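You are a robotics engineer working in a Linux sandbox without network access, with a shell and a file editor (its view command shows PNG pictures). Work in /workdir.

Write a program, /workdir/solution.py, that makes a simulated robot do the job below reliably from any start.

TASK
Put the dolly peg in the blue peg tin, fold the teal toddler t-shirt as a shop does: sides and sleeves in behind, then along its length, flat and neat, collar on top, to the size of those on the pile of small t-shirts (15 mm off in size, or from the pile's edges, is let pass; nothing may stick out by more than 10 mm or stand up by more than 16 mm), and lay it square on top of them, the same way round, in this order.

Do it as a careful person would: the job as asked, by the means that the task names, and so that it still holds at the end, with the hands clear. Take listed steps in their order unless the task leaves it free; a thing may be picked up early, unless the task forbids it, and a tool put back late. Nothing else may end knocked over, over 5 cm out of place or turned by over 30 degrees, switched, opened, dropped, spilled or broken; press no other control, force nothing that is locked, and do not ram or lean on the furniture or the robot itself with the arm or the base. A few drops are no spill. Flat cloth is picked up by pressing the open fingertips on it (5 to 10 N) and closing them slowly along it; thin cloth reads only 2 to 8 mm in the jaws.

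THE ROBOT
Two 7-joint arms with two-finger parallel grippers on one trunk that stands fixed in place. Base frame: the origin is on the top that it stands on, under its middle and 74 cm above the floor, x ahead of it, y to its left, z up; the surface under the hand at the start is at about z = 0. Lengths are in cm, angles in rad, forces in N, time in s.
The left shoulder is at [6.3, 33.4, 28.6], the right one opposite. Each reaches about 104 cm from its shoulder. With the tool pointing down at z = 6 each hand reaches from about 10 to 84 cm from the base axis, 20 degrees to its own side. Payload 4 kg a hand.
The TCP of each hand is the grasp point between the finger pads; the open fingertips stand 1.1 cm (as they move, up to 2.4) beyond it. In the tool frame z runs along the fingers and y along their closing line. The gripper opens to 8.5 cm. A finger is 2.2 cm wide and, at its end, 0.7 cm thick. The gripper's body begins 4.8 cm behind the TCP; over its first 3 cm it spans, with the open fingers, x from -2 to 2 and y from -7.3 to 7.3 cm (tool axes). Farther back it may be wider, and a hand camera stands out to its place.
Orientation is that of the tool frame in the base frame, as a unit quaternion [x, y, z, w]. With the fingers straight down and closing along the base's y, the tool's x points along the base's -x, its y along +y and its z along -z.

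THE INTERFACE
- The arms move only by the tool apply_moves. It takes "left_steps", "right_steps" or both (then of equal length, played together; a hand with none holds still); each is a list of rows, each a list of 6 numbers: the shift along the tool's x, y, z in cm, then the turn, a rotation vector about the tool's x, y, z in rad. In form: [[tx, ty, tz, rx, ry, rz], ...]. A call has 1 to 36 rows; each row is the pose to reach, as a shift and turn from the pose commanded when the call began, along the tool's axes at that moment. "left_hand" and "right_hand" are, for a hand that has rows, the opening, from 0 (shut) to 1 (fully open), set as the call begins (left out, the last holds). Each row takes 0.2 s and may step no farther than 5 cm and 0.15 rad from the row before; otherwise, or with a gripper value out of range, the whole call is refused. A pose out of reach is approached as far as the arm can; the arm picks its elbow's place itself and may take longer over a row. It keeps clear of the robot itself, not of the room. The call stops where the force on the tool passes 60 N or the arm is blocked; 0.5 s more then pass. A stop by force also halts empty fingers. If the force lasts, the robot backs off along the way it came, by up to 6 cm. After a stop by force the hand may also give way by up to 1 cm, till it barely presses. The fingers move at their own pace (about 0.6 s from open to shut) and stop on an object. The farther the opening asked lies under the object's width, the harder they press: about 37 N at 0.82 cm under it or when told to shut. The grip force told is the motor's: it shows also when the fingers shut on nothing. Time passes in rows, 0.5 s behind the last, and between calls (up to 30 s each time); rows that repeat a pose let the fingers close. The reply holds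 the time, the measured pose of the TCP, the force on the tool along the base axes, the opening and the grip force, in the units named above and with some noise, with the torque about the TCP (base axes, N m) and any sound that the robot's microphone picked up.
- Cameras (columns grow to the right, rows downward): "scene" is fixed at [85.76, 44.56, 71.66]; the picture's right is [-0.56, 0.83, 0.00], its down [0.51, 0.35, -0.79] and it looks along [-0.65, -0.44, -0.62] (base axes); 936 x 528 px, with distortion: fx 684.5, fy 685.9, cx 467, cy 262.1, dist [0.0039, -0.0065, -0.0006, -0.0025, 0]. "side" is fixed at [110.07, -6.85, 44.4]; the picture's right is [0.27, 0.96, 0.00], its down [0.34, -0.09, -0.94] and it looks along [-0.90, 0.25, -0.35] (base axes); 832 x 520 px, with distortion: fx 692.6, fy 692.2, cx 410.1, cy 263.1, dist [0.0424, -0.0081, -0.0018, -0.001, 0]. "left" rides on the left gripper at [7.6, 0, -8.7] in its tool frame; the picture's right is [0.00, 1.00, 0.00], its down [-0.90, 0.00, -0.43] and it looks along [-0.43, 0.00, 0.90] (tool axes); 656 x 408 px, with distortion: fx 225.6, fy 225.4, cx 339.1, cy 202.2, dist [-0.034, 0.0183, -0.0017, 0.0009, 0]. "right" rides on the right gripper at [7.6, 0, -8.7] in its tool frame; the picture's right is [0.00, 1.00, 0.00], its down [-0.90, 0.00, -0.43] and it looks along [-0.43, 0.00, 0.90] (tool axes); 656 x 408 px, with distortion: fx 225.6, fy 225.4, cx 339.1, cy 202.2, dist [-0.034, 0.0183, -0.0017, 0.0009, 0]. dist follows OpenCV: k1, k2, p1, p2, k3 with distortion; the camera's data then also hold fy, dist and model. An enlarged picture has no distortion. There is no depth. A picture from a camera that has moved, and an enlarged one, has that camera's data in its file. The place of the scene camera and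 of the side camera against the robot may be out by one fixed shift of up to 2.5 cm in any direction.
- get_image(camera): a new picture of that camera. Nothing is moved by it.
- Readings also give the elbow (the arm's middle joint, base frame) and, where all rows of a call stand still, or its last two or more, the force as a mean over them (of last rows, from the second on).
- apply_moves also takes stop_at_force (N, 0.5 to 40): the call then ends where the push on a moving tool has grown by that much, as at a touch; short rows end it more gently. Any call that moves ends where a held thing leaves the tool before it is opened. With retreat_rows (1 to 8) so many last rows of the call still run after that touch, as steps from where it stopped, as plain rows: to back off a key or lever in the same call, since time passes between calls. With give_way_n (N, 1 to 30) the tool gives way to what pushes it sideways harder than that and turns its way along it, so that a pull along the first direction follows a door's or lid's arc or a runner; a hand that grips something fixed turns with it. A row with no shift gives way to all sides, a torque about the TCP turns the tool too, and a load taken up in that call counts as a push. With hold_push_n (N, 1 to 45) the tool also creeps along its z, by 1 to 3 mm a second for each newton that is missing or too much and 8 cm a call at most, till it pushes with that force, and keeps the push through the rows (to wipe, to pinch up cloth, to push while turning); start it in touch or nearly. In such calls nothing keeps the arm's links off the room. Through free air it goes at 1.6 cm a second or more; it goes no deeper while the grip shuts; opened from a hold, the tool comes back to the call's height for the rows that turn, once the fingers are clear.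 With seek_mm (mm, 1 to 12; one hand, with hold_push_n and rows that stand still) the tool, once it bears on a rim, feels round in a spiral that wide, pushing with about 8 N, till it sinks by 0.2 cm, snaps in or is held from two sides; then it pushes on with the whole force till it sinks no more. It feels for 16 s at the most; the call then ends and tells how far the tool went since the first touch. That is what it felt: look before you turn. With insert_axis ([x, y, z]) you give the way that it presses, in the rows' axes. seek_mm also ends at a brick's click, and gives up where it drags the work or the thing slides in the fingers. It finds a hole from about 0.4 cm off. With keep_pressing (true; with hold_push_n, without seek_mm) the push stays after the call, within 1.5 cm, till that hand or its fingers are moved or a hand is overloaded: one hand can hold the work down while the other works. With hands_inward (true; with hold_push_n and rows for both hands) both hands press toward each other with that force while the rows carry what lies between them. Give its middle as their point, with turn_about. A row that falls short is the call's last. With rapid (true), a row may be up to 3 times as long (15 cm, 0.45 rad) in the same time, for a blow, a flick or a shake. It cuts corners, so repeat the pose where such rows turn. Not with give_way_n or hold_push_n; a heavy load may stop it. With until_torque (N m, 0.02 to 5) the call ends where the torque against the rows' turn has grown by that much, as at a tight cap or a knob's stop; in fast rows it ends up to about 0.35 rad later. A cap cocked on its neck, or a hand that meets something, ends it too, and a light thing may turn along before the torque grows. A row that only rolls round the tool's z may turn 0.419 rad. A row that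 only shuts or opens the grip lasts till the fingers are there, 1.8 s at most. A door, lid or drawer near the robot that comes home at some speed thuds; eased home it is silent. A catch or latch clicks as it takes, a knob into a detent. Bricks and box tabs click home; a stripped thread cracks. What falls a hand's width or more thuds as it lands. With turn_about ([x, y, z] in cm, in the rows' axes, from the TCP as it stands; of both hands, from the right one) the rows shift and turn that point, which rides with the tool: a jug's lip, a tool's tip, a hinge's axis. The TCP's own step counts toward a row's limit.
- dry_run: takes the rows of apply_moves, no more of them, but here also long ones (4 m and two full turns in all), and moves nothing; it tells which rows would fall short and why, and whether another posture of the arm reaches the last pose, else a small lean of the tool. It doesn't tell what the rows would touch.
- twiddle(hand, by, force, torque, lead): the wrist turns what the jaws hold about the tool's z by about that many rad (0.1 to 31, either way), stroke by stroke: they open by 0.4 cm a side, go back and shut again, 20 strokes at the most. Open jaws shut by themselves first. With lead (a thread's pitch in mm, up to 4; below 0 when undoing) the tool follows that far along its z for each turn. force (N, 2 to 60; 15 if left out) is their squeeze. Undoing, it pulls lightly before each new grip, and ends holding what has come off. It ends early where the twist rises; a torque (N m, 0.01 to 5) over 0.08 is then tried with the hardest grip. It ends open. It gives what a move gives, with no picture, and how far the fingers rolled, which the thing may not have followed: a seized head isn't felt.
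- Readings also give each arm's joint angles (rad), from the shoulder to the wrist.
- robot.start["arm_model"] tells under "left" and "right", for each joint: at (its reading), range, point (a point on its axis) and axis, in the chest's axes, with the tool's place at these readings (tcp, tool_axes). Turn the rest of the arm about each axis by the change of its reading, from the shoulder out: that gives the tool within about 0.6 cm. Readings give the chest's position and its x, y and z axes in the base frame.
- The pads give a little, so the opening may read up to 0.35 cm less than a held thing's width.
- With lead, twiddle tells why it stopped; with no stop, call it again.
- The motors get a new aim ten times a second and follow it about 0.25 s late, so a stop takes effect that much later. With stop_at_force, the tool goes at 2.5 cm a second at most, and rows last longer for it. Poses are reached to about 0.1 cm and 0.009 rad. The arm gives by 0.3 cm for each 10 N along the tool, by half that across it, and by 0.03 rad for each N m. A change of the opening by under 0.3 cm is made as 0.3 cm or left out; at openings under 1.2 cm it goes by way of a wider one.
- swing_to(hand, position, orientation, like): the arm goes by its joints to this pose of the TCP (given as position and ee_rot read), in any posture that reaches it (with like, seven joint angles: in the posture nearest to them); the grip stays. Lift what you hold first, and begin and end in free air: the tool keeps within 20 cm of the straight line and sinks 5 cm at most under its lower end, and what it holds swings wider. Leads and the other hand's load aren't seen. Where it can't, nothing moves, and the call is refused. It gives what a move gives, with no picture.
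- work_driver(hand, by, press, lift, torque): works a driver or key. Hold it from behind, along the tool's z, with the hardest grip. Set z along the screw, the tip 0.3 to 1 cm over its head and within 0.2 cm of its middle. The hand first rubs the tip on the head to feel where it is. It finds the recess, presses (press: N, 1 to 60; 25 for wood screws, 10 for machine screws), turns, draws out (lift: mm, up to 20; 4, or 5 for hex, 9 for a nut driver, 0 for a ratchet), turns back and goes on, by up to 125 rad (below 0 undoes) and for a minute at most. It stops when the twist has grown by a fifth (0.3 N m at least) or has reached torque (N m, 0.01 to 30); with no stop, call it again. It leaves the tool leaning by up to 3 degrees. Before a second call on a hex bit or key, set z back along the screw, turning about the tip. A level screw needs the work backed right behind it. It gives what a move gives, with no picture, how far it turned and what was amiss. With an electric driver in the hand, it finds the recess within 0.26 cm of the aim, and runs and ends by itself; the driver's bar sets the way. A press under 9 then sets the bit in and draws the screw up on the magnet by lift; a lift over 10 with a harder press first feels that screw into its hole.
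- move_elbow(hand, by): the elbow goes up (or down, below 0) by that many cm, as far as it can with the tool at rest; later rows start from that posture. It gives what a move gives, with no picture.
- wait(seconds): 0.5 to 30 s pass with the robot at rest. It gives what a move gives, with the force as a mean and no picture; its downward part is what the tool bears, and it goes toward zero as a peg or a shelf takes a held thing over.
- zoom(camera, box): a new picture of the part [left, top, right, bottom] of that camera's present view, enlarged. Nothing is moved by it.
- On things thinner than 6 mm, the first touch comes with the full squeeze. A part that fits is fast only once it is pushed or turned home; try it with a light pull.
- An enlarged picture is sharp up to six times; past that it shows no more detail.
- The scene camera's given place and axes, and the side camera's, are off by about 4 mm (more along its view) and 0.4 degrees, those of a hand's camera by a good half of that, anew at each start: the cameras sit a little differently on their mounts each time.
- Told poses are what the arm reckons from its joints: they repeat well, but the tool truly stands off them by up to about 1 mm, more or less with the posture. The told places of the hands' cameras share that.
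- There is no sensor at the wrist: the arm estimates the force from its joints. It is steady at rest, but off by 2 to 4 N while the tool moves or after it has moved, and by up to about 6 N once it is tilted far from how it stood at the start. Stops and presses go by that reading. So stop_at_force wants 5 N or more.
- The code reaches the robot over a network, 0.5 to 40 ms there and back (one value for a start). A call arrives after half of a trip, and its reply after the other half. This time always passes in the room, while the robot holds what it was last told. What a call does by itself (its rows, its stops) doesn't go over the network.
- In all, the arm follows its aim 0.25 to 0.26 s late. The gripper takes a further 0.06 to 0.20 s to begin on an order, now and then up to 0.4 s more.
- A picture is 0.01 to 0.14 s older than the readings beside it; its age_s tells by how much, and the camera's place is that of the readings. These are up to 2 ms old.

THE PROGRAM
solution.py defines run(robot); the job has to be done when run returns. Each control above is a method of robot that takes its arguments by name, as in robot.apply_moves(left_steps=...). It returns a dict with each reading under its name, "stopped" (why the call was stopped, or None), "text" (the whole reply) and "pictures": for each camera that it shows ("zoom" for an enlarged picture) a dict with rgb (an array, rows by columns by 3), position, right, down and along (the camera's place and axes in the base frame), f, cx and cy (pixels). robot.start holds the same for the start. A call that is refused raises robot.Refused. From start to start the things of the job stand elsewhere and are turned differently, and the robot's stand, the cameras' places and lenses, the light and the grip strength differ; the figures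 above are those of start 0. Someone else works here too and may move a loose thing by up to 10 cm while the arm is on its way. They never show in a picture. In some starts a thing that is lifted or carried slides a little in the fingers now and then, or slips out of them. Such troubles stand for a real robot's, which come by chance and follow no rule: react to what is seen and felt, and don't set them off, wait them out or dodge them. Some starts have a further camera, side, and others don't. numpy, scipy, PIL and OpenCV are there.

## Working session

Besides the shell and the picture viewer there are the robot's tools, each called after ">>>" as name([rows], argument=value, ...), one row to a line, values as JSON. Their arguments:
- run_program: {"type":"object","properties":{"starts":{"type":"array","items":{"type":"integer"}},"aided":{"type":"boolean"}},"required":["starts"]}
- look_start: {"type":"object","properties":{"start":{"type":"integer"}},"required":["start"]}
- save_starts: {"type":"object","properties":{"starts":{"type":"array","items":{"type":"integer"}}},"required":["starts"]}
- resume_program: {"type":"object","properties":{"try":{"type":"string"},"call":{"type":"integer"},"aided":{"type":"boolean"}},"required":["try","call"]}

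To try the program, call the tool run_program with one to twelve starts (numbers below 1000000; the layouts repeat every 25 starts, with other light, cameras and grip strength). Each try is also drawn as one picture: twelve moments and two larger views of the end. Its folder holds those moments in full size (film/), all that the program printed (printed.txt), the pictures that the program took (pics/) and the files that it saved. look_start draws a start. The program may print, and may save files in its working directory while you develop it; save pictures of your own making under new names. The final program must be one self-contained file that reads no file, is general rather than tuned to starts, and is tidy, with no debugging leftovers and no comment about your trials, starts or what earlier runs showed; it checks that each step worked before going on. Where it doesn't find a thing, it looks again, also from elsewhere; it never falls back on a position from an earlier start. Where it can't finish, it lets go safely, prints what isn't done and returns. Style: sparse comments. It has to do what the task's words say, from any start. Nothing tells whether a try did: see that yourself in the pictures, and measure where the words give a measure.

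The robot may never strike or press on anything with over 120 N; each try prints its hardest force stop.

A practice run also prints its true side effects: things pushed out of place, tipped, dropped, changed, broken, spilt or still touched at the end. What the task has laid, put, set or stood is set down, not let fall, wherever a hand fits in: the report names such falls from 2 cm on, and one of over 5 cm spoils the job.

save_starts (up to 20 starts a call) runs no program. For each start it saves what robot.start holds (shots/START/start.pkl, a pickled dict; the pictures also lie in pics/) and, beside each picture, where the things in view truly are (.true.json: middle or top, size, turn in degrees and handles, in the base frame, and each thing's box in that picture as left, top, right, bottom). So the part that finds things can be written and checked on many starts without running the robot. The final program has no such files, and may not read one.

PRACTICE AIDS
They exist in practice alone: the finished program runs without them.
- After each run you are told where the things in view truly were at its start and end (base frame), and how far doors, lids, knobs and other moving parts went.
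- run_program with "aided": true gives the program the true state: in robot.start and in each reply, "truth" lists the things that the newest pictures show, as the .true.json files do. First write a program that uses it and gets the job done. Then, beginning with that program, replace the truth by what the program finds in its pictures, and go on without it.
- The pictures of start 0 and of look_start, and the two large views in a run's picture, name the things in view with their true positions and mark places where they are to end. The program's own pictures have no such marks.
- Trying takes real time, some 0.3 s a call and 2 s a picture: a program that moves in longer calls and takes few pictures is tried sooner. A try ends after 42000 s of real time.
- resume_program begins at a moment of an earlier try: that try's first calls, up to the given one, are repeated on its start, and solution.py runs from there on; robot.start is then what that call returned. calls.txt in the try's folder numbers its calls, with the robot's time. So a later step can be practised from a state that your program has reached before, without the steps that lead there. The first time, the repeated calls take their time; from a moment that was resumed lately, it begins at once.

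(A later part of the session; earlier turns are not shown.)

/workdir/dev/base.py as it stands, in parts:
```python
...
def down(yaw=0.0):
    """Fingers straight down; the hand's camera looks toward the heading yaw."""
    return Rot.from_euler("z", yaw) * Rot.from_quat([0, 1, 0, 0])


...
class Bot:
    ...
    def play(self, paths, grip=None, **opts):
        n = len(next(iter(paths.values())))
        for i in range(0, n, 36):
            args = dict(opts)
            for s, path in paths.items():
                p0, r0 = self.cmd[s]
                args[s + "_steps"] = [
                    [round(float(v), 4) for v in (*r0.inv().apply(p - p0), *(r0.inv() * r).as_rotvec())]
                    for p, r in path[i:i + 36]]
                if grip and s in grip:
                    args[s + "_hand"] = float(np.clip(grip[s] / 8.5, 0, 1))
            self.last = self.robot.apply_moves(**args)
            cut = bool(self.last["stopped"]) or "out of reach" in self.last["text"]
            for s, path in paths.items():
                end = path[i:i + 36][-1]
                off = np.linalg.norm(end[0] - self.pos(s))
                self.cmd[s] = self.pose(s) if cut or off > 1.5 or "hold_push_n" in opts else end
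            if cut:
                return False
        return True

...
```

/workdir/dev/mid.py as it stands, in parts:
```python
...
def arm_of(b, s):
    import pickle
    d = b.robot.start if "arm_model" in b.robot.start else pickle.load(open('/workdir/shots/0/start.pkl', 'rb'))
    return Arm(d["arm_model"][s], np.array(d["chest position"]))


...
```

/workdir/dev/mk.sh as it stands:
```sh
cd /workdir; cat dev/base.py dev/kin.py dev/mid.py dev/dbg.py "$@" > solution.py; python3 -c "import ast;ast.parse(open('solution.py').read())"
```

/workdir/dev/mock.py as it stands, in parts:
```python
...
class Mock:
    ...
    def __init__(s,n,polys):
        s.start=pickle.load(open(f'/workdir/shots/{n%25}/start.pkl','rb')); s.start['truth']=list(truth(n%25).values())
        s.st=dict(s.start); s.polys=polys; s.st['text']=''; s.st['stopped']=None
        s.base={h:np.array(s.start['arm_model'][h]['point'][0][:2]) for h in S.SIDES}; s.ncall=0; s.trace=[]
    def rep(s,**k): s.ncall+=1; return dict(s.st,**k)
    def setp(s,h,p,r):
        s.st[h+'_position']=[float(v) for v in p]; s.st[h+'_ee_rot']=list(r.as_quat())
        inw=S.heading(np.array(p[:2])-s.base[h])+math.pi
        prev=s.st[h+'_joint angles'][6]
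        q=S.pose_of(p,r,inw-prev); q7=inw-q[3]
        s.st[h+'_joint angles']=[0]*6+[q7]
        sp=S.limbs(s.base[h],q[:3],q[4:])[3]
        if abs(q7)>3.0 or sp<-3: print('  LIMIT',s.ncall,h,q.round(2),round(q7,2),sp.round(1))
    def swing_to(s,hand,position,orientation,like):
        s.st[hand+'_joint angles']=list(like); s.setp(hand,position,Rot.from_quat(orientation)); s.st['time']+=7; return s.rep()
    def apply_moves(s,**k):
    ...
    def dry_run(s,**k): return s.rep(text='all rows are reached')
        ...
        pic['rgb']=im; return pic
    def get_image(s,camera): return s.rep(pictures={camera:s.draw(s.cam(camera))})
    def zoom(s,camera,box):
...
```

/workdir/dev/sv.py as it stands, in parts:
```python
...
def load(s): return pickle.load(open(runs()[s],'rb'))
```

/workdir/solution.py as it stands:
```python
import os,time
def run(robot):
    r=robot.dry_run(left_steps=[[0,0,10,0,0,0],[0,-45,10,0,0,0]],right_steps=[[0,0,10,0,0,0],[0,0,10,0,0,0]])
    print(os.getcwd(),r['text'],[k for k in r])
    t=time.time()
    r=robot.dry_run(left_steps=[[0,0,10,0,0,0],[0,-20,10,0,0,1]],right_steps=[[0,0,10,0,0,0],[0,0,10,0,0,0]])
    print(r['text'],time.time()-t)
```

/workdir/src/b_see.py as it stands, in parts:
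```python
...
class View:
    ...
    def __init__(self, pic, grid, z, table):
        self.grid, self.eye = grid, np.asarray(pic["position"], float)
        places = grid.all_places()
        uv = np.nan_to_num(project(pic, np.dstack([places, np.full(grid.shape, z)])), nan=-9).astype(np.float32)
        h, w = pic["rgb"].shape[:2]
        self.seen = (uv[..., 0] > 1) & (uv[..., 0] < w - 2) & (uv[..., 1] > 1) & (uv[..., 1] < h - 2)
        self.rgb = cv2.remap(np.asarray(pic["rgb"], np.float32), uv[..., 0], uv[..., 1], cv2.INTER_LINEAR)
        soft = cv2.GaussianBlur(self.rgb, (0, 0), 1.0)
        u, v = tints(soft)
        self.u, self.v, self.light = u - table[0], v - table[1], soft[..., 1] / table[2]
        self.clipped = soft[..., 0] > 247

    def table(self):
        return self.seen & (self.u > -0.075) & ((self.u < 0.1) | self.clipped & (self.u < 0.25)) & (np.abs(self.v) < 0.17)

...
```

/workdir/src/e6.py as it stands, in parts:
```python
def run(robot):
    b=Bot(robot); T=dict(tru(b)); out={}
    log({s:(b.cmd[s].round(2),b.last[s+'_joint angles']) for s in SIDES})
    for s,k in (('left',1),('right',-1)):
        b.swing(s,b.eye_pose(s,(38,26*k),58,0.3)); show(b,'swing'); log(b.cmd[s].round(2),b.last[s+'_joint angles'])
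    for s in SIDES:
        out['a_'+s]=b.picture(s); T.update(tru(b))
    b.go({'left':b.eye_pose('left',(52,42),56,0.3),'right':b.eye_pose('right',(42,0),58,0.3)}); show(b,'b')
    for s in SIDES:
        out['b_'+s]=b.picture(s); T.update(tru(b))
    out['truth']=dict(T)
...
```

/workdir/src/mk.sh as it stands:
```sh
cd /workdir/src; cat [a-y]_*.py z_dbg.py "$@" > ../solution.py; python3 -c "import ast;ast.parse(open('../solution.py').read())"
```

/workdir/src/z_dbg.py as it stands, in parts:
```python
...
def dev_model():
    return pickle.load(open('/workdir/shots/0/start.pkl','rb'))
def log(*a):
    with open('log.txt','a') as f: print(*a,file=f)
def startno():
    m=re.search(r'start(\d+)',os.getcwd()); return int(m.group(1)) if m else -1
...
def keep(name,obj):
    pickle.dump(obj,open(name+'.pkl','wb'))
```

View /workdir/v/s.jpg

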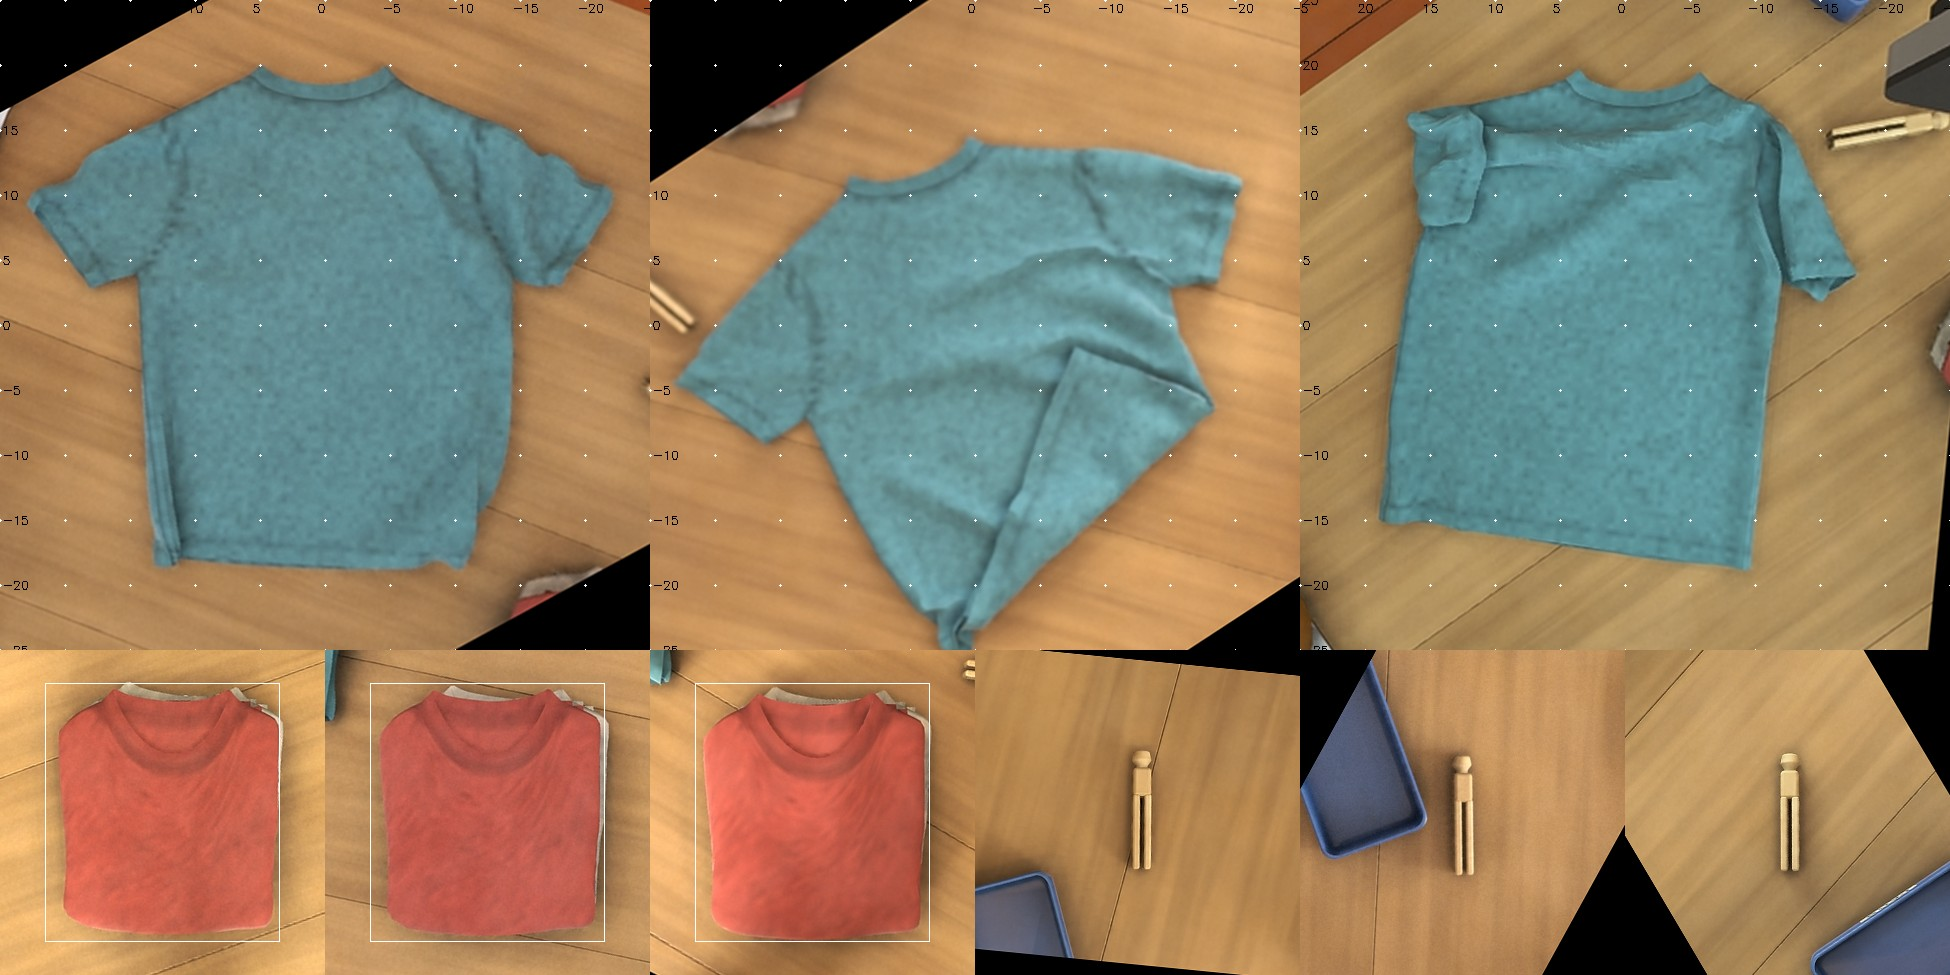

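```bash
cd /workdir; mkdir -p old; cp -r src old/src_011; rm src/c_tmp.py src/e6.py src/e7.py
cat > src/a_core.py <<'E'
"""Puts the peg in its tin, spreads and folds the t-shirt, and lays it on the pile. Lengths are in cm."""
import itertools
import math
from collections import namedtuple

import cv2
import numpy as np
from scipy import ndimage, optimize
from scipy.spatial.transform import Rotation as Rot

SIDES = ("left", "right")
OTHER = {"left": "right", "right": "left"}
SIGN = {"left": 1, "right": -1}
UP = np.array([0.0, 0.0, 1.0])
OPEN = 8.5
TIP = 2.4
CAMERA_AT = np.array([7.6, 0.0, -8.7 - TIP])
UPPER, FORE, HAND, SHOULDER_Z = 42.1, 31.4, 31.0 + TIP, 28.6


class Trouble(Exception):
    """The job can't go on."""


def xy(p):
    return np.array(p[:2], float)


def at(p, z):
    return np.array([p[0], p[1], z], float)


def norm(v):
    return np.linalg.norm(v, axis=-1)


def unit(v):
    return np.asarray(v, float) / (norm(v)[..., None] + 1e-12)


def dot(a, b):
    return (np.asarray(a) * b).sum(-1)


def wrap(a):
    return (a + math.pi) % (2 * math.pi) - math.pi


def heading(v):
    return np.arctan2(v[..., 1], v[..., 0])


def along(a):
    return np.stack([np.cos(a), np.sin(a)], -1)


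def left_of(v):
    return np.stack([-v[..., 1], v[..., 0]], -1)


class Frame(namedtuple("Frame", "centre angle")):
    """A frame on the table. Its points are (across, along): to the right of its heading, and with it."""

    def way(self, v):
        v, ahead = np.asarray(v, float), along(self.angle)
        return v[..., 1:] * ahead - v[..., :1] * left_of(ahead)

    def place(self, p):
        return self.centre + self.way(p)

    def local(self, p):
        d, ahead = np.asarray(p) - self.centre, along(self.angle)
        return np.stack([-dot(d, left_of(ahead)), dot(d, ahead)], -1)


def pose(p, z, yaw, lean=(0.0, 0.0)):
    """A hand's pose: its fingertips' place, its camera's side (not wrapped), and the fingers' lean from straight down."""
    return np.array([p[0], p[1], z, yaw, lean[0], lean[1]], float)


def rotation(q):
    return Rot.from_rotvec([q[5], -q[4], 0]) * Rot.from_euler("z", q[3]) * Rot.from_quat([0, 1, 0, 0])


def pointing(q):
    tilt = norm(q[..., 4:])[..., None]
    return np.concatenate([q[..., 4:] * np.sinc(tilt / math.pi), -np.cos(tilt)], -1)


def tcp(q):
    return q[:3] - TIP * pointing(q)


def raised(q, by):
    return q + [0, 0, by, 0, 0, 0]


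class Arm:
    """A rough model of an arm with its elbow up, good for ranking plans."""

    RADII = np.array([5.0] * 3 + [5.2] * 4 + [4.8] * 3 + [4.6] * 4 + [3.0, 3.0, 1.8, 2.8])
    HAND_BALLS = slice(10, None)

    def __init__(self, base):
        self.base, self.shoulder = base, at(base, SHOULDER_Z)

    def inward(self, p):
        """The yaw that has the wrist in the middle of its range."""
        return heading(p[..., :2] - self.base) + math.pi

    def joints(self, q):
        """Elbow and wrist, and how far the arm is from the ends of its reach."""
        way = pointing(q)
        wrist = q[..., :3] - HAND * way
        span = norm(wrist - self.shoulder)
        ahead = unit(wrist - self.shoulder)
        cos = np.clip((UPPER ** 2 + span ** 2 - FORE ** 2) / (2 * UPPER * span), -1, 1)[..., None]
        elbow = self.shoulder + UPPER * (cos * ahead + np.sqrt(1 - cos ** 2) * unit(UP - ahead * ahead[..., 2:]))
        bend = np.arccos(np.clip(dot(unit(wrist - elbow), way), -1, 1))
        out = norm(wrist[..., :2] - self.base)
        return elbow, wrist, np.min([span - 25.5, 70.5 - span, (1.92 - bend) * 30, out - 14], 0)

    def twist(self, q):
        return self.inward(self.joints(q)[1]) - q[..., 3]

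    def balls(self, q):
        elbow, wrist, _ = self.joints(q)
        way, tip = pointing(q), q[..., :3]
        side = np.concatenate([along(q[..., 3]), 0 * tip[..., :1]], -1)
        side = unit(side - way * dot(side, way)[..., None])
        jaw = np.cross(way, side)
        points = [0 * tip + at(self.base, z) for z in (8, 18, SHOULDER_Z)]
        points += [self.shoulder + (elbow - self.shoulder) * t for t in (0.25, 0.5, 0.75, 1)]
        points += [elbow + (wrist - elbow) * t for t in (0.33, 0.67, 1)]
        points += [tip - way * d for d in (28, 23, 18, 13)]
        points += [tip - way * 8 + jaw * 2.8, tip - way * 8 - jaw * 2.8, tip - way * 2, tip - way * 12 + side * 7.6]
        return np.stack(points, -2)

    def eased(self, q, direction=None):
        """The poses q, leaned as little as brings them into reach."""
        if direction is None:
            direction = unit(q[..., :2] - self.base)
        tries = np.repeat(q[None], len(LEANS), 0)
        tries[..., 4:] += np.multiply.outer(LEANS, direction)
        best = np.minimum(self.joints(tries)[2], 0.5).argmax(0)
        return np.take_along_axis(tries, best[None, ..., None], 0)[0]

    def eye_pose(self, over, height):
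        """The pose that has the camera over a place, on the far side of the fingers."""
        q = pose(over, height, self.inward(over), unit(over - self.base) * 0.25)
        q[:3] -= rotation(q).apply(CAMERA_AT)
        return self.eased(q)


LEANS = np.array(sorted(np.arange(-18, 23) * 0.05, key=abs))


class Bot:
    """The robot, moved by poses of its fingertips."""

    def __init__(self, robot):
        self.robot, self.last = robot, robot.start
        start = robot.start if "arm_model" in robot.start else dev_model()  # DEV
        self.arm = {s: Arm(xy(start["arm_model"][s]["point"][0]) + xy(start["chest position"])) for s in SIDES}
        self.cmd = {s: self.measured(s) for s in SIDES}

    def measured(self, s):
        turn = Rot.from_quat(self.last[s + "_ee_rot"])
        way = turn.apply(UP)
        tip = self.last[s + "_position"] + TIP * way
        lean = unit(way[:2]) * math.acos(np.clip(-way[2], -1, 1))
        yaw = heading((Rot.from_rotvec([-lean[1], lean[0], 0]) * turn).apply([-1, 0, 0]))
        near = self.arm[s].inward(tip - HAND * way) - self.last[s + "_joint angles"][6]
        return pose(tip, tip[2], near + wrap(yaw - near), lean)

    def width(self, s):
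        return self.last[s + "_width"]

    def rows(self, paths):
        args = {}
        for s, path in paths.items():
            start, back = tcp(self.cmd[s]), rotation(self.cmd[s]).inv()
            args[s + "_steps"] = [np.r_[back.apply(tcp(q) - start), (back * rotation(q)).as_rotvec()].round(4).tolist()
                                  for q in path]
        return args

    def steps(self, paths, step, turn):
        """The paths from where the hands are now, cut into rows no longer than step and turn."""
        paths = {s: np.vstack([self.cmd[s], path]) for s, path in paths.items()}
        gaps = np.array([np.diff(path, axis=0) for path in paths.values()])
        need = np.maximum(norm(gaps[..., :3]) / step, (np.abs(gaps[..., 3]) + norm(gaps[..., 4:])) / turn).max(0)
        counts = np.maximum(1, np.ceil(need)).astype(int)
        return {s: np.vstack([np.linspace(a, b, n + 1)[1:] for a, b, n in zip(path, path[1:], counts)])
                for s, path in paths.items()}

    def go(self, paths, step=4.6, grip=None, **options):
        """Moves the hands in step through their poses; True if they got to the end."""
        paths = self.steps(paths, step, 0.145)
        hands = {s + "_hand": min(1.0, width / OPEN) for s, width in (grip or {}).items()}
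        for i in range(0, len(next(iter(paths.values()))), 36):
            part = {s: path[i:i + 36] for s, path in paths.items()}
            self.last = self.robot.apply_moves(**self.rows(part), **hands, **options)
            cut = bool(self.last["stopped"]) or "out of reach" in self.last["text"]
            for s, path in part.items():
                self.cmd[s] = self.measured(s) if cut else path[-1]
            if cut:
                return False
        return True

    def can(self, paths):
        rows = self.rows(self.steps(paths, 25, 1.5))
        self.verdict = self.robot.dry_run(**{name: steps[:36] for name, steps in rows.items()})["text"]  # DEV
        return "fall short" not in self.verdict

    def grip(self, widths):
        return self.go({s: [self.cmd[s]] for s in widths}, grip=widths)

    def swing(self, s, q):
        arm = self.arm[s]
        like = [-SIGN[s] * float(heading(xy(q) - arm.base)), 0.3, 0.0, 1.3, 0.0, 1.4, float(arm.twist(q))]
        try:
            self.last = self.robot.swing_to(hand=s, position=tcp(q).tolist(), orientation=rotation(q).as_quat().tolist(), like=like)
        except self.robot.Refused:
            return False
        self.cmd[s] = self.measured(s)
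        return not self.last["stopped"]

    def picture(self, camera):
        return self.robot.get_image(camera=camera)["pictures"][camera]

    def zoom(self, camera, picture, centre, radius):
        ring = centre + radius * along(np.arange(12) * math.pi / 6)
        uv = np.nan_to_num(project(picture, np.c_[ring, np.zeros(12)]))
        size = np.array(picture["rgb"].shape[1::-1])
        low = np.clip(uv.min(0), 0, size - 40)
        box = np.r_[low, np.clip(uv.max(0), low + 40, size)]
        return self.robot.zoom(camera=camera, box=box.astype(int).tolist())["pictures"]["zoom"]


def project(picture, points):
    d = np.asarray(points, float) - picture["position"]
    z = d @ picture["along"]
    z = np.where(z < 1, np.nan, z)
    x, y = d @ picture["right"] / z, d @ picture["down"] / z
    k = picture.get("dist")
    if k is not None:
        r2 = x * x + y * y
        g = np.where(r2 < 4, 1 + k[0] * r2 + k[1] * r2 ** 2 + k[4] * r2 ** 3, np.nan)
        x, y = x * g + 2 * k[2] * x * y + k[3] * (r2 + 2 * x * x), y * g + k[2] * (r2 + 2 * y * y) + 2 * k[3] * x * y
    return np.stack([picture["cx"] + picture["f"] * x, picture["cy"] + picture.get("fy", picture["f"]) * y], -1)
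E
cat > src/e8.py <<'E'
def run(robot):
    b=Bot(robot); rng=np.random.default_rng(startno()); out=[]
    home={s:pose((40,28*SIGN[s]),25,b.arm[s].inward(np.array([40,28*SIGN[s]]))) for s in SIDES}
    for s in SIDES: b.swing(s,home[s]); log(b.last[s+'_joint angles'],b.last[s+'_elbow'],b.arm[s].joints(b.cmd[s])[0])
    t0=time.time()
    while time.time()-t0<100:
        mode=rng.integers(3); q={}
        if mode==0:
            c=np.array([rng.uniform(15,55),rng.uniform(-30,30)]); h=rng.uniform(-20,200)*math.pi/180; L=rng.uniform(11,30); z=rng.choice([0.1,5,22]); sp=rng.choice([0,.15,.3]); pit=rng.choice([0,0,.5,-.5,.9,-.9])
            for s in SIDES:
                w=along(h)*SIGN[s]; p=c+w*L/2; i=b.arm[s].inward(p); y=i+wrap(heading(w)-i)
                q[s]=b.arm[s].eased(pose(p,z,y,-w*sp+pit*left_of(along(h))))
        elif mode==1:
            s=SIDES[rng.integers(2)]; p=b.arm[s].base+rng.uniform(6,22)*along(-SIGN[s]*rng.uniform(-.3,1.5)); i=b.arm[s].inward(p)
            q[s]=b.arm[s].eased(pose(p,rng.choice([0.1,10,22]),i+rng.uniform(-2.8,2.8),rng.uniform(-.5,.5,2)))
            o=OTHER[s]; q[o]=pose((40,45*SIGN[o]),30,home[o][3])
        else:
            s=SIDES[rng.integers(2)]; p=rng.uniform(6,20)*along(rng.uniform(-1.8,1.8)); i=b.arm[s].inward(p)
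            q[s]=b.arm[s].eased(pose(p,rng.choice([0.1,10,40]),i+rng.uniform(-3,3)))
            o=OTHER[s]; q[o]=pose((40,45*SIGN[o]),30,home[o][3])
        if min(b.arm[s].joints(q[s])[2] for s in SIDES)<0: continue
        paths={s:np.vstack([b.arm[s].eased(np.linspace(b.cmd[s],raised(q[s],5),5)[1:]),q[s]]) for s in SIDES}
        ok=b.can(paths); out.append((mode,paths,ok,b.verdict))
    keep('out',out); print(len(out))
    for tgt in ((25,-5),(50,20),(20,15),(40,-28)):
        p=np.array(tgt,float); q=b.arm['right'].eased(pose(p,10,b.arm['right'].inward(p)+1,(0.3,0.3)))
        ok=b.go({'right':[q],'left':[pose((40,48),30,home['left'][3])]}); log(ok,b.last['right_joint angles'],b.last['right_elbow'],b.arm['right'].joints(q)[0].round(1),b.arm['right'].twist(q).round(2),(b.measured('right')-q).round(2))
E
sh src/mk.sh e8.py
```

```text
(no output)
```

>>> run_program(starts=[1,3], aided=true)

```text
start 1: the program ran to its end; ended at 35 s after 521 calls; force stops 0; side effects: none; picture: runs/013_start1/film.png
truly, at the start (base frame, cm): dolly peg middle [50.2, 8.6, 0.8], turned 22.0 degrees; peg tin top [46.1, 21.7, 0.4], turned 7.0 degrees; teal toddler t-shirt middle [22.0, -3.6, 2.3], its own corners (two of the hem, then the upper outer ends) [[22.3, -12.7, 0.2], [29.4, -6.9, 1.5], [31.7, 0.3, 1.1], [11.4, -5.1, 0.1]], the middle of its top edge [27.3, 6.4, 1.5], 24% lying open; folded red t-shirt middle [48.3, -9.9, 3.0], turned -21.0 degrees; blue peg tin middle [46.1, 21.7, 1.8], turned 7.0 degrees; folded cream t-shirt middle [49.2, -9.9, 1.0], turned -24.0 degrees
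truly, at the end (base frame, cm): dolly peg middle [50.2, 8.6, 0.8], turned 22.0 degrees; peg tin top [46.1, 21.7, 0.4], turned 7.0 degrees; teal toddler t-shirt middle [22.0, -3.6, 2.3], its own corners (two of the hem, then the upper outer ends) [[22.3, -12.7, 0.2], [29.4, -6.9, 1.5], [31.7, 0.3, 1.1], [11.4, -5.1, 0.1]], the middle of its top edge [27.3, 6.4, 1.5], 24% lying open; folded red t-shirt middle [48.3, -9.9, 3.0], turned -21.0 degrees; folded cream t-shirt middle [49.2, -9.9, 1.0], turned -24.0 degrees; blue peg tin middle [46.1, 21.7, 1.8], turned 7.0 degrees
515

start 3: the program ran to its end; ended at 45 s after 493 calls; force stops 0; side effects: none; picture: runs/013_start3/film.png
truly, at the start (base frame, cm): dolly peg middle [49.0, -4.2, 0.8], turned -53.0 degrees; peg tin top [48.9, 13.3, 0.4], turned -58.0 degrees; teal toddler t-shirt middle [18.5, 3.2, 2.3], its own corners (two of the hem, then the upper outer ends) [[13.3, -4.3, 0.2], [22.4, -3.8, 1.5], [28.5, 0.5, 1.1], [9.0, 8.3, 0.1]], the middle of its top edge [28.7, 8.0, 1.5], 24% lying open; folded red t-shirt middle [30.3, -14.7, 3.0], turned -68.0 degrees; folded cream t-shirt middle [30.9, -15.4, 1.0], turned -70.0 degrees; blue peg tin middle [48.9, 13.3, 1.8], turned -58.0 degrees
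truly, at the end (base frame, cm): dolly peg middle [49.0, -4.2, 0.8], turned -53.0 degrees; peg tin top [48.9, 13.3, 0.4], turned -58.0 degrees; teal toddler t-shirt middle [18.5, 3.2, 2.3], its own corners (two of the hem, then the upper outer ends) [[13.3, -4.3, 0.2], [22.4, -3.8, 1.5], [28.5, 0.5, 1.1], [9.0, 8.3, 0.1]], the middle of its top edge [28.7, 8.0, 1.5], 24% lying open; folded red t-shirt middle [30.3, -14.7, 3.0], turned -68.0 degrees; folded cream t-shirt middle [30.9, -15.4, 1.0], turned -70.0 degrees; blue peg tin middle [48.9, 13.3, 1.8], turned -58.0 degrees
487
```

```bash
cd /workdir; cat runs/013_start*/log.txt; cat > dev/cal.py <<'E'
import sys,pickle,re,collections,numpy as np,math
exec(open('/workdir/src/a_core.py').read())
A={s:Arm(np.array([6,33.*SIGN[s]])) for s in SIDES}
D=sum([pickle.load(open(f'/workdir/runs/013_start{i}/out.pkl','rb')) for i in(1,3)],[])
why=lambda v: 'ok' if 'short' not in v else re.search(r'\(row \d+: ([^;(]*)',v).group(1).strip()
print(collections.Counter((m,why(v)) for m,p,ok,v in D))
R=Arm.RADII
def hist(name,vals,bad,bins):
    vals=np.array(vals);bad=np.array(bad); print(name,' '.join(f"{lo}:{bad[(vals>=lo)&(vals<hi)].sum()}/{((vals>=lo)&(vals<hi)).sum()}" for lo,hi in zip(bins,bins[1:])))
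g=[];bad=[];sp=[];bs=[];tw=[];own=[];ob=[];post=[];pb=[]
for m,p,ok,v in D:
    B={s:A[s].balls(p[s]) for s in SIDES}; w=why(v)
    gap=(norm(B['left'][:,:,None]-B['right'][:,None])-R[:,None]-R).min()
    if m==0 and (ok or 'other arm' in w): g.append(gap); bad.append(not ok)
    if gap>4:
        o=min((norm(B[s][:,10:,None]-B[s][:,None,:5])-R[10:,None]-R[:5]).min() for s in SIDES)
        if ok or 'joint' not in w:
            own.append(o); ob.append(not ok)
        if ok or 'joint' in w: tw.append(max(np.abs(A[s].twist(p[s])).max() for s in SIDES)); bs.append(not ok)
        if m==2 and (ok or 'joint' not in w): post.append(min((norm(B[s][:,10:]-[0,0,6])-R[10:]-5).min() for s in SIDES)); pb.append(not ok)
hist('gap',g,bad,[-20,-4,-2,-1,0,1,2,3,4,5,7,10,50]); hist('twist',tw,bs,[0,1,1.5,2,2.3,2.5,2.7,2.9,4]); hist('own',own,ob,[-20,-4,-2,-1,0,1,2,3,4,6,50]); hist('post',post,pb,[-20,-4,-2,0,2,4,50])
for m,p,ok,v in D:
    if 'joint' in why(v) and max(np.abs(A[s].twist(p[s])).max() for s in SIDES)<2.3: print(m,{s:p[s][-1].round(1).tolist() for s in SIDES if s in v},v[5:130])
E
python3 dev/cal.py | head -40
```

```text
[-0.185, 0.147, -0.377, 1.822, 0.059, 1.183, -0.061] [11.7, 34.69, 70.22] [11.29440281 32.21104535 70.35831473]
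[-0.183, 0.145, -0.368, 1.824, 0.054, 1.185, -0.058] [11.7, -34.59, 70.19] [ 11.32329651 -32.23100643  70.35501363]
True [0.782, 0.251, -0.356, 2.442, 0.942, 0.26, -0.031] [13.69, -26.21, 69.39] [ 10.4 -24.7  69.6] -0.89 [-0.05 -0.07 -0.15  0.    0.    0.  ]
True [0.623, 0.85, -0.515, 1.391, 0.74, 0.651, 0.456] [31.89, -15.21, 56.62] [24.4 -9.8 58.6] -0.98 [-0.09  0.03 -0.2   0.01 -0.   -0.  ]
True [1.187, 0.531, -0.377, 2.011, 1.059, 0.536, -0.106] [14.39, -13.7, 64.99] [  8.2 -13.2  65.7] -0.83 [-0.03 -0.12 -0.12  0.    0.   -0.  ]
True [-1.138, 0.916, -1.529, 2.403, 1.34, 0.686, -0.133] [18.81, -63.41, 54.7] [ 17.5 -35.2  69. ] -1.34 [ 0.05 -0.12 -0.01  0.    0.    0.  ]
[-0.216, 0.15, -0.415, 1.824, 0.07, 1.182, -0.075] [11.69, 34.91, 70.21] [11.28092134 32.20783057 70.36248525]
[-0.216, 0.15, -0.417, 1.822, 0.068, 1.183, -0.075] [11.8, -34.91, 70.2] [ 11.36240545 -32.18760716  70.35175112]
True [0.721, 0.255, -0.426, 2.436, 0.958, 0.279, -0.049] [14.21, -26.6, 69.4] [ 10.4 -24.7  69.6] -0.89 [-0.03  0.01  0.02  0.    0.    0.  ]
True [0.62, 0.846, -0.52, 1.393, 0.75, 0.654, 0.445] [31.89, -15.31, 56.69] [24.4 -9.8 58.6] -0.98 [0.03 0.04 0.12 0.   0.   0.  ]
True [1.178, 0.527, -0.384, 2.007, 1.052, 0.534, -0.103] [14.5, -13.89, 65.09] [  8.2 -13.2  65.7] -0.83 [ 0.02  0.05  0.12 -0.01  0.    0.01]
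True [-1.131, 0.913, -1.522, 2.402, 1.34, 0.681, -0.136] [19.01, -63.29, 54.8] [ 17.5 -35.2  69. ] -1.34 [-0.    0.05 -0.09  0.   -0.    0.01]
Counter({(np.int64(2), 'ok'): 276, (np.int64(0), 'ok'): 272, (np.int64(1), 'ok'): 256, (np.int64(2), "the arm would meet the robot's body"): 61, (np.int64(1), "the arm would meet the robot's body"): 54, (np.int64(0), 'the arm would meet the other arm'): 27, (np.int64(2), 'joint 6, 7 at its end'): 15, (np.int64(1), 'joint 4 at its end'): 15, (np.int64(0), "the arm would meet the robot's body"): 13, (np.int64(0), 'joint 4 at its end'): 6, (np.int64(0), 'joint 7 at its end'): 2, (np.int64(0), 'the arm is stretched'): 1, (np.int64(2), 'joint 4 at its end'): 1, (np.int64(1), 'joint 7 at its end'): 1, (np.int64(0), 'joint 6 at its end'): 1, (np.int64(0), 'joint 3, 4, 6 at its end'): 1})
gap -20:4/5 -4:2/4 -2:3/6 -1:2/6 0:3/6 1:2/8 2:1/8 3:0/6 4:4/15 5:2/29 7:3/50 10:1/156
twist 0:0/210 1:2/154 1.5:10/177 2:5/91 2.3:4/50 2.5:4/57 2.7:2/37 2.9:4/25
own -20:2/2 -4:3/3 -2:10/11 -1:5/8 0:15/23 1:13/26 2:11/35 3:2/33 4:3/81 6:73/685
post -20:0/0 -4:10/10 -2:14/23 0:7/20 2:17/50 4:13/232
2 {'left': [11.8, 9.8, 40.0, -0.2, 0.0, 0.0]} hand would fall short: row 4 (row 4: joint 6, 7 at its end (1 is at the shoulder); short by 0.6 cm and 0.244 rad; another pos
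2 {'right': [-0.3, 11.0, 40.0, 6.7, 0.0, 0.0]}  hand would fall short: row 4, 5 (row 4: joint 6, 7 at its end (1 is at the shoulder); short by 2.0 cm and 0.698 rad; another
0 {'right': [34.9, 30.7, 0.1, 6.5, -0.2, 0.1]}  hand would fall short: row 4, 5 (row 4: joint 7 at its end (1 is at the shoulder); short by 1.5 cm and 0.524 rad; no clear p
2 {'right': [11.9, 6.5, 40.0, 6.5, 0.0, 0.0]}  hand would fall short: row 4, 5 (row 4: joint 6, 7 at its end (1 is at the shoulder); short by 1.4 cm and 0.559 rad; another
2 {'left': [-0.8, 9.9, 40.0, -0.5, 0.0, 0.0]} hand would fall short: row 4, 5 (row 4: joint 6, 7 at its end (1 is at the shoulder); short by 1.1 cm and 0.436 rad; another 
2 {'left': [1.0, -19.4, 40.0, -0.8, 0.0, 0.0]} hand would fall short: row 4, 5 (row 4: joint 6, 7 at its end (1 is at the shoulder); short by 1.6 cm and 0.471 rad; another 
2 {'right': [10.9, -9.8, 40.0, 6.6, 0.0, 0.0]}  hand would fall short: row 4 (row 4: joint 6, 7 at its end (1 is at the shoulder); short by 0.5 cm and 0.192 rad; another po
1 {'left': [11.3, 23.0, 0.1, -0.3, 0.3, 0.5]} hand would fall short: row 4 (row 4: joint 4 at its end (1 is at the shoulder); short by 6.8 cm and 3.997 rad; another postur
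2 {'right': [-2.3, -18.8, 0.1, 7.0, 0.2, -0.3]}  hand would fall short: row 4 (row 4: joint 4 at its end (1 is at the shoulder); short by 8.6 cm and 3.822 rad; another postu
2 {'right': [3.7, 12.1, 40.0, 6.7, 0.0, 0.0]}  hand would fall short: row 4, 5 (row 4: joint 6, 7 at its end (1 is at the shoulder); short by 1.8 cm and 0.663 rad; another
2 {'left': [10.6, -1.3, 40.0, -0.3, 0.0, 0.0]} hand would fall short: row 4, 5 (row 4: joint 6, 7 at its end (1 is at the shoulder); short by 1.0 cm and 0.401 rad; another 
2 {'right': [-2.0, -14.3, 40.0, 6.5, 0.0, 0.0]}  hand would fall short: row 4, 5 (row 4: joint 6, 7 at its end (1 is at the shoulder); short by 1.7 cm and 0.716 rad; another
0 {'right': [7.2, -33.9, 0.1, 3.6, 0.7, -0.6]}  hand would fall short: row 4, 5 (row 4: joint 4 at its end (1 is at the shoulder); short by 10.5 cm and 0.855 rad; no clear 
2 {'left': [8.3, 6.5, 40.0, -0.3, 0.0, 0.0]} hand would fall short: row 4, 5 (row 4: joint 6, 7 at its end (1 is at the shoulder); short by 0.8 cm and 0.349 rad; another 
0 {'left': [19.8, 21.4, 5.0, 3.0, 0.6, -1.3]} hand would fall short: row 4, 5 (row 4: joint 4 at its end (1 is at the shoulder); short by 7.6 cm and 0.925 rad; no clear po
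1 {'right': [14.7, -24.2, 0.1, 1.7, 0.9, 0.9]}  hand would fall short: row 3, 4, 5, 6 (row 3: joint 4 at its end (1 is at the shoulder); short by 4.9 cm and 0.628 rad; no c
2 {'right': [10.2, -16.5, 40.0, 6.6, 0.0, 0.0]}  hand would fall short: row 4 (row 4: joint 6, 7 at its end (1 is at the shoulder); short by 0.3 cm and 0.087 rad; another po
2 {'right': [-0.7, -7.4, 40.0, 7.0, 0.0, 0.0]}  hand would fall short: row 4 (row 4: joint 6, 7 at its end (1 is at the shoulder); short by 0.6 cm and 0.227 rad; another po
2 {'left': [5.8, -4.7, 40.0, -0.3, 0.0, 0.0]} hand would fall short: row 4, 5 (row 4: joint 6, 7 at its end (1 is at the shoulder); short by 1.6 cm and 0.611 rad; another 
```

```bash
cd /workdir; python3 - <<'E'
import re
s=open('src/a_core.py').read()
s=s.replace("its fingertips' place, its camera's side (not wrapped), and","its fingertips' place, the way its camera faces (not wrapped), and")
s=s.replace("side = np.concatenate([along(q[..., 3]), 0 * tip[..., :1]], -1)","side = np.concatenate([-along(q[..., 3]), 0 * tip[..., :1]], -1)")
s=s.replace('''near = self.arm[s].inward(tip - HAND * way) - self.last[s + "_joint angles"][6]''','''joints = self.last[s + "_joint angles"]
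        near = self.arm[s].inward(tip - HAND * way) - SIGN[s] * (joints[6] + joints[4] * math.cos(joints[5]))''')
s=s.replace("0.3, 0.0, 1.3, 0.0, 1.4, float(arm.twist(q))]","0.3, 0.0, 1.3, 0.0, 1.4, SIGN[s] * float(arm.twist(q))]")
open('src/a_core.py','w').write(s)
s=open('dev/cal.py').read()
s=s.replace("why=lambda","D=[d for d in D if max(abs(d[1][s][-1,3]-(2.99 if s=='left' else 3.29)) for s in SIDES)<3.0]\nwhy=lambda")
s=s[:s.index("for m,p,ok,v in D:\n    if 'joint' in why")]
s+='''
from scipy.optimize import differential_evolution
X=[];Y=[]
for m,p,ok,v in D:
    if ok or 'body' in why(v):
        X.append(np.concatenate([np.pad(A[s].balls(p[s]),((0,5-len(p[s])),(0,0),(0,0)),mode='edge') for s in SIDES])); Y.append(not ok)
X=np.array(X);Y=np.array(Y)
own=(norm(X[:,:,10:,None]-X[:,:,None,:5])-R[10:,None]-R[:5]).min((1,2,3))
def seg(P,a,b):
    t=np.clip(dot(P-a,b-a)/dot(b-a,b-a),0,1); return norm(P-a-t[...,None]*(b-a))
def f(x):
    P=X[:,:,5:]; r=R[5:]
    d1=seg(P,np.array([0,0,0.]),np.array([0,0,5.]))-x[0]; d2=seg(P,np.array([-4,0,9.]),np.array([x[1],0,9.]))-x[2]; d3=seg(P,np.array([x[3],0,10.]),np.array([x[4],0,70.]))-x[5]
    return np.minimum((np.minimum(np.minimum(d1,d2),d3)-r).min((1,2)),own-x[6])
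res=differential_evolution(lambda x:np.logaddexp(0,np.clip(f(x),-6,6)*np.where(Y,1,-1)*1.5).mean(),[(3,10),(0,12),(0,8),(-6,6),(-30,10),(1,8),(-2,3)],maxiter=12,popsize=6,seed=0,polish=False)
print(res.x.round(1),res.fun); hist('body',f(res.x),Y,[-20,-4,-2,-1,0,1,2,3,4,6,50])
'''
open('dev/cal.py','w').write(s)
E
time python3 dev/cal.py | cut -c1-600
```

```text
Counter({(np.int64(0), 'ok'): 250, (np.int64(1), 'ok'): 242, (np.int64(2), 'ok'): 240, (np.int64(1), "the arm would meet the robot's body"): 49, (np.int64(2), "the arm would meet the robot's body"): 36, (np.int64(1), 'joint 4 at its end'): 12, (np.int64(0), "the arm would meet the robot's body"): 11, (np.int64(0), 'the arm would meet the other arm'): 6, (np.int64(0), 'joint 4 at its end'): 4, (np.int64(1), 'joint 7 at its end'): 1})
gap -20:2/18 -4:3/38 -2:0/14 -1:1/15 0:0/20 1:0/18 2:0/21 3:0/15 4:0/15 5:0/18 7:0/38 10:0/26
twist 0:0/191 1:1/111 1.5:2/126 2:0/58 2.3:2/27 2.5:0/32 2.7:0/18 2.9:4/16
own -20:2/2 -4:3/3 -2:7/7 -1:3/5 0:18/23 1:10/19 2:9/25 3:0/22 4:0/56 6:41/501
post -20:0/0 -4:8/8 -2:13/15 0:3/13 2:11/27 4:1/204
[  5.3   0.4   3.3  -0.7 -22.8   3.7   1.5] 0.10703221613471608
body -20:8/8 -4:25/25 -2:19/25 -1:24/39 0:15/36 1:4/40 2:0/47 3:0/37 4:0/100 6:1/471
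real	0m15.520s
user	0m15.534s
sys	0m0.073s
```

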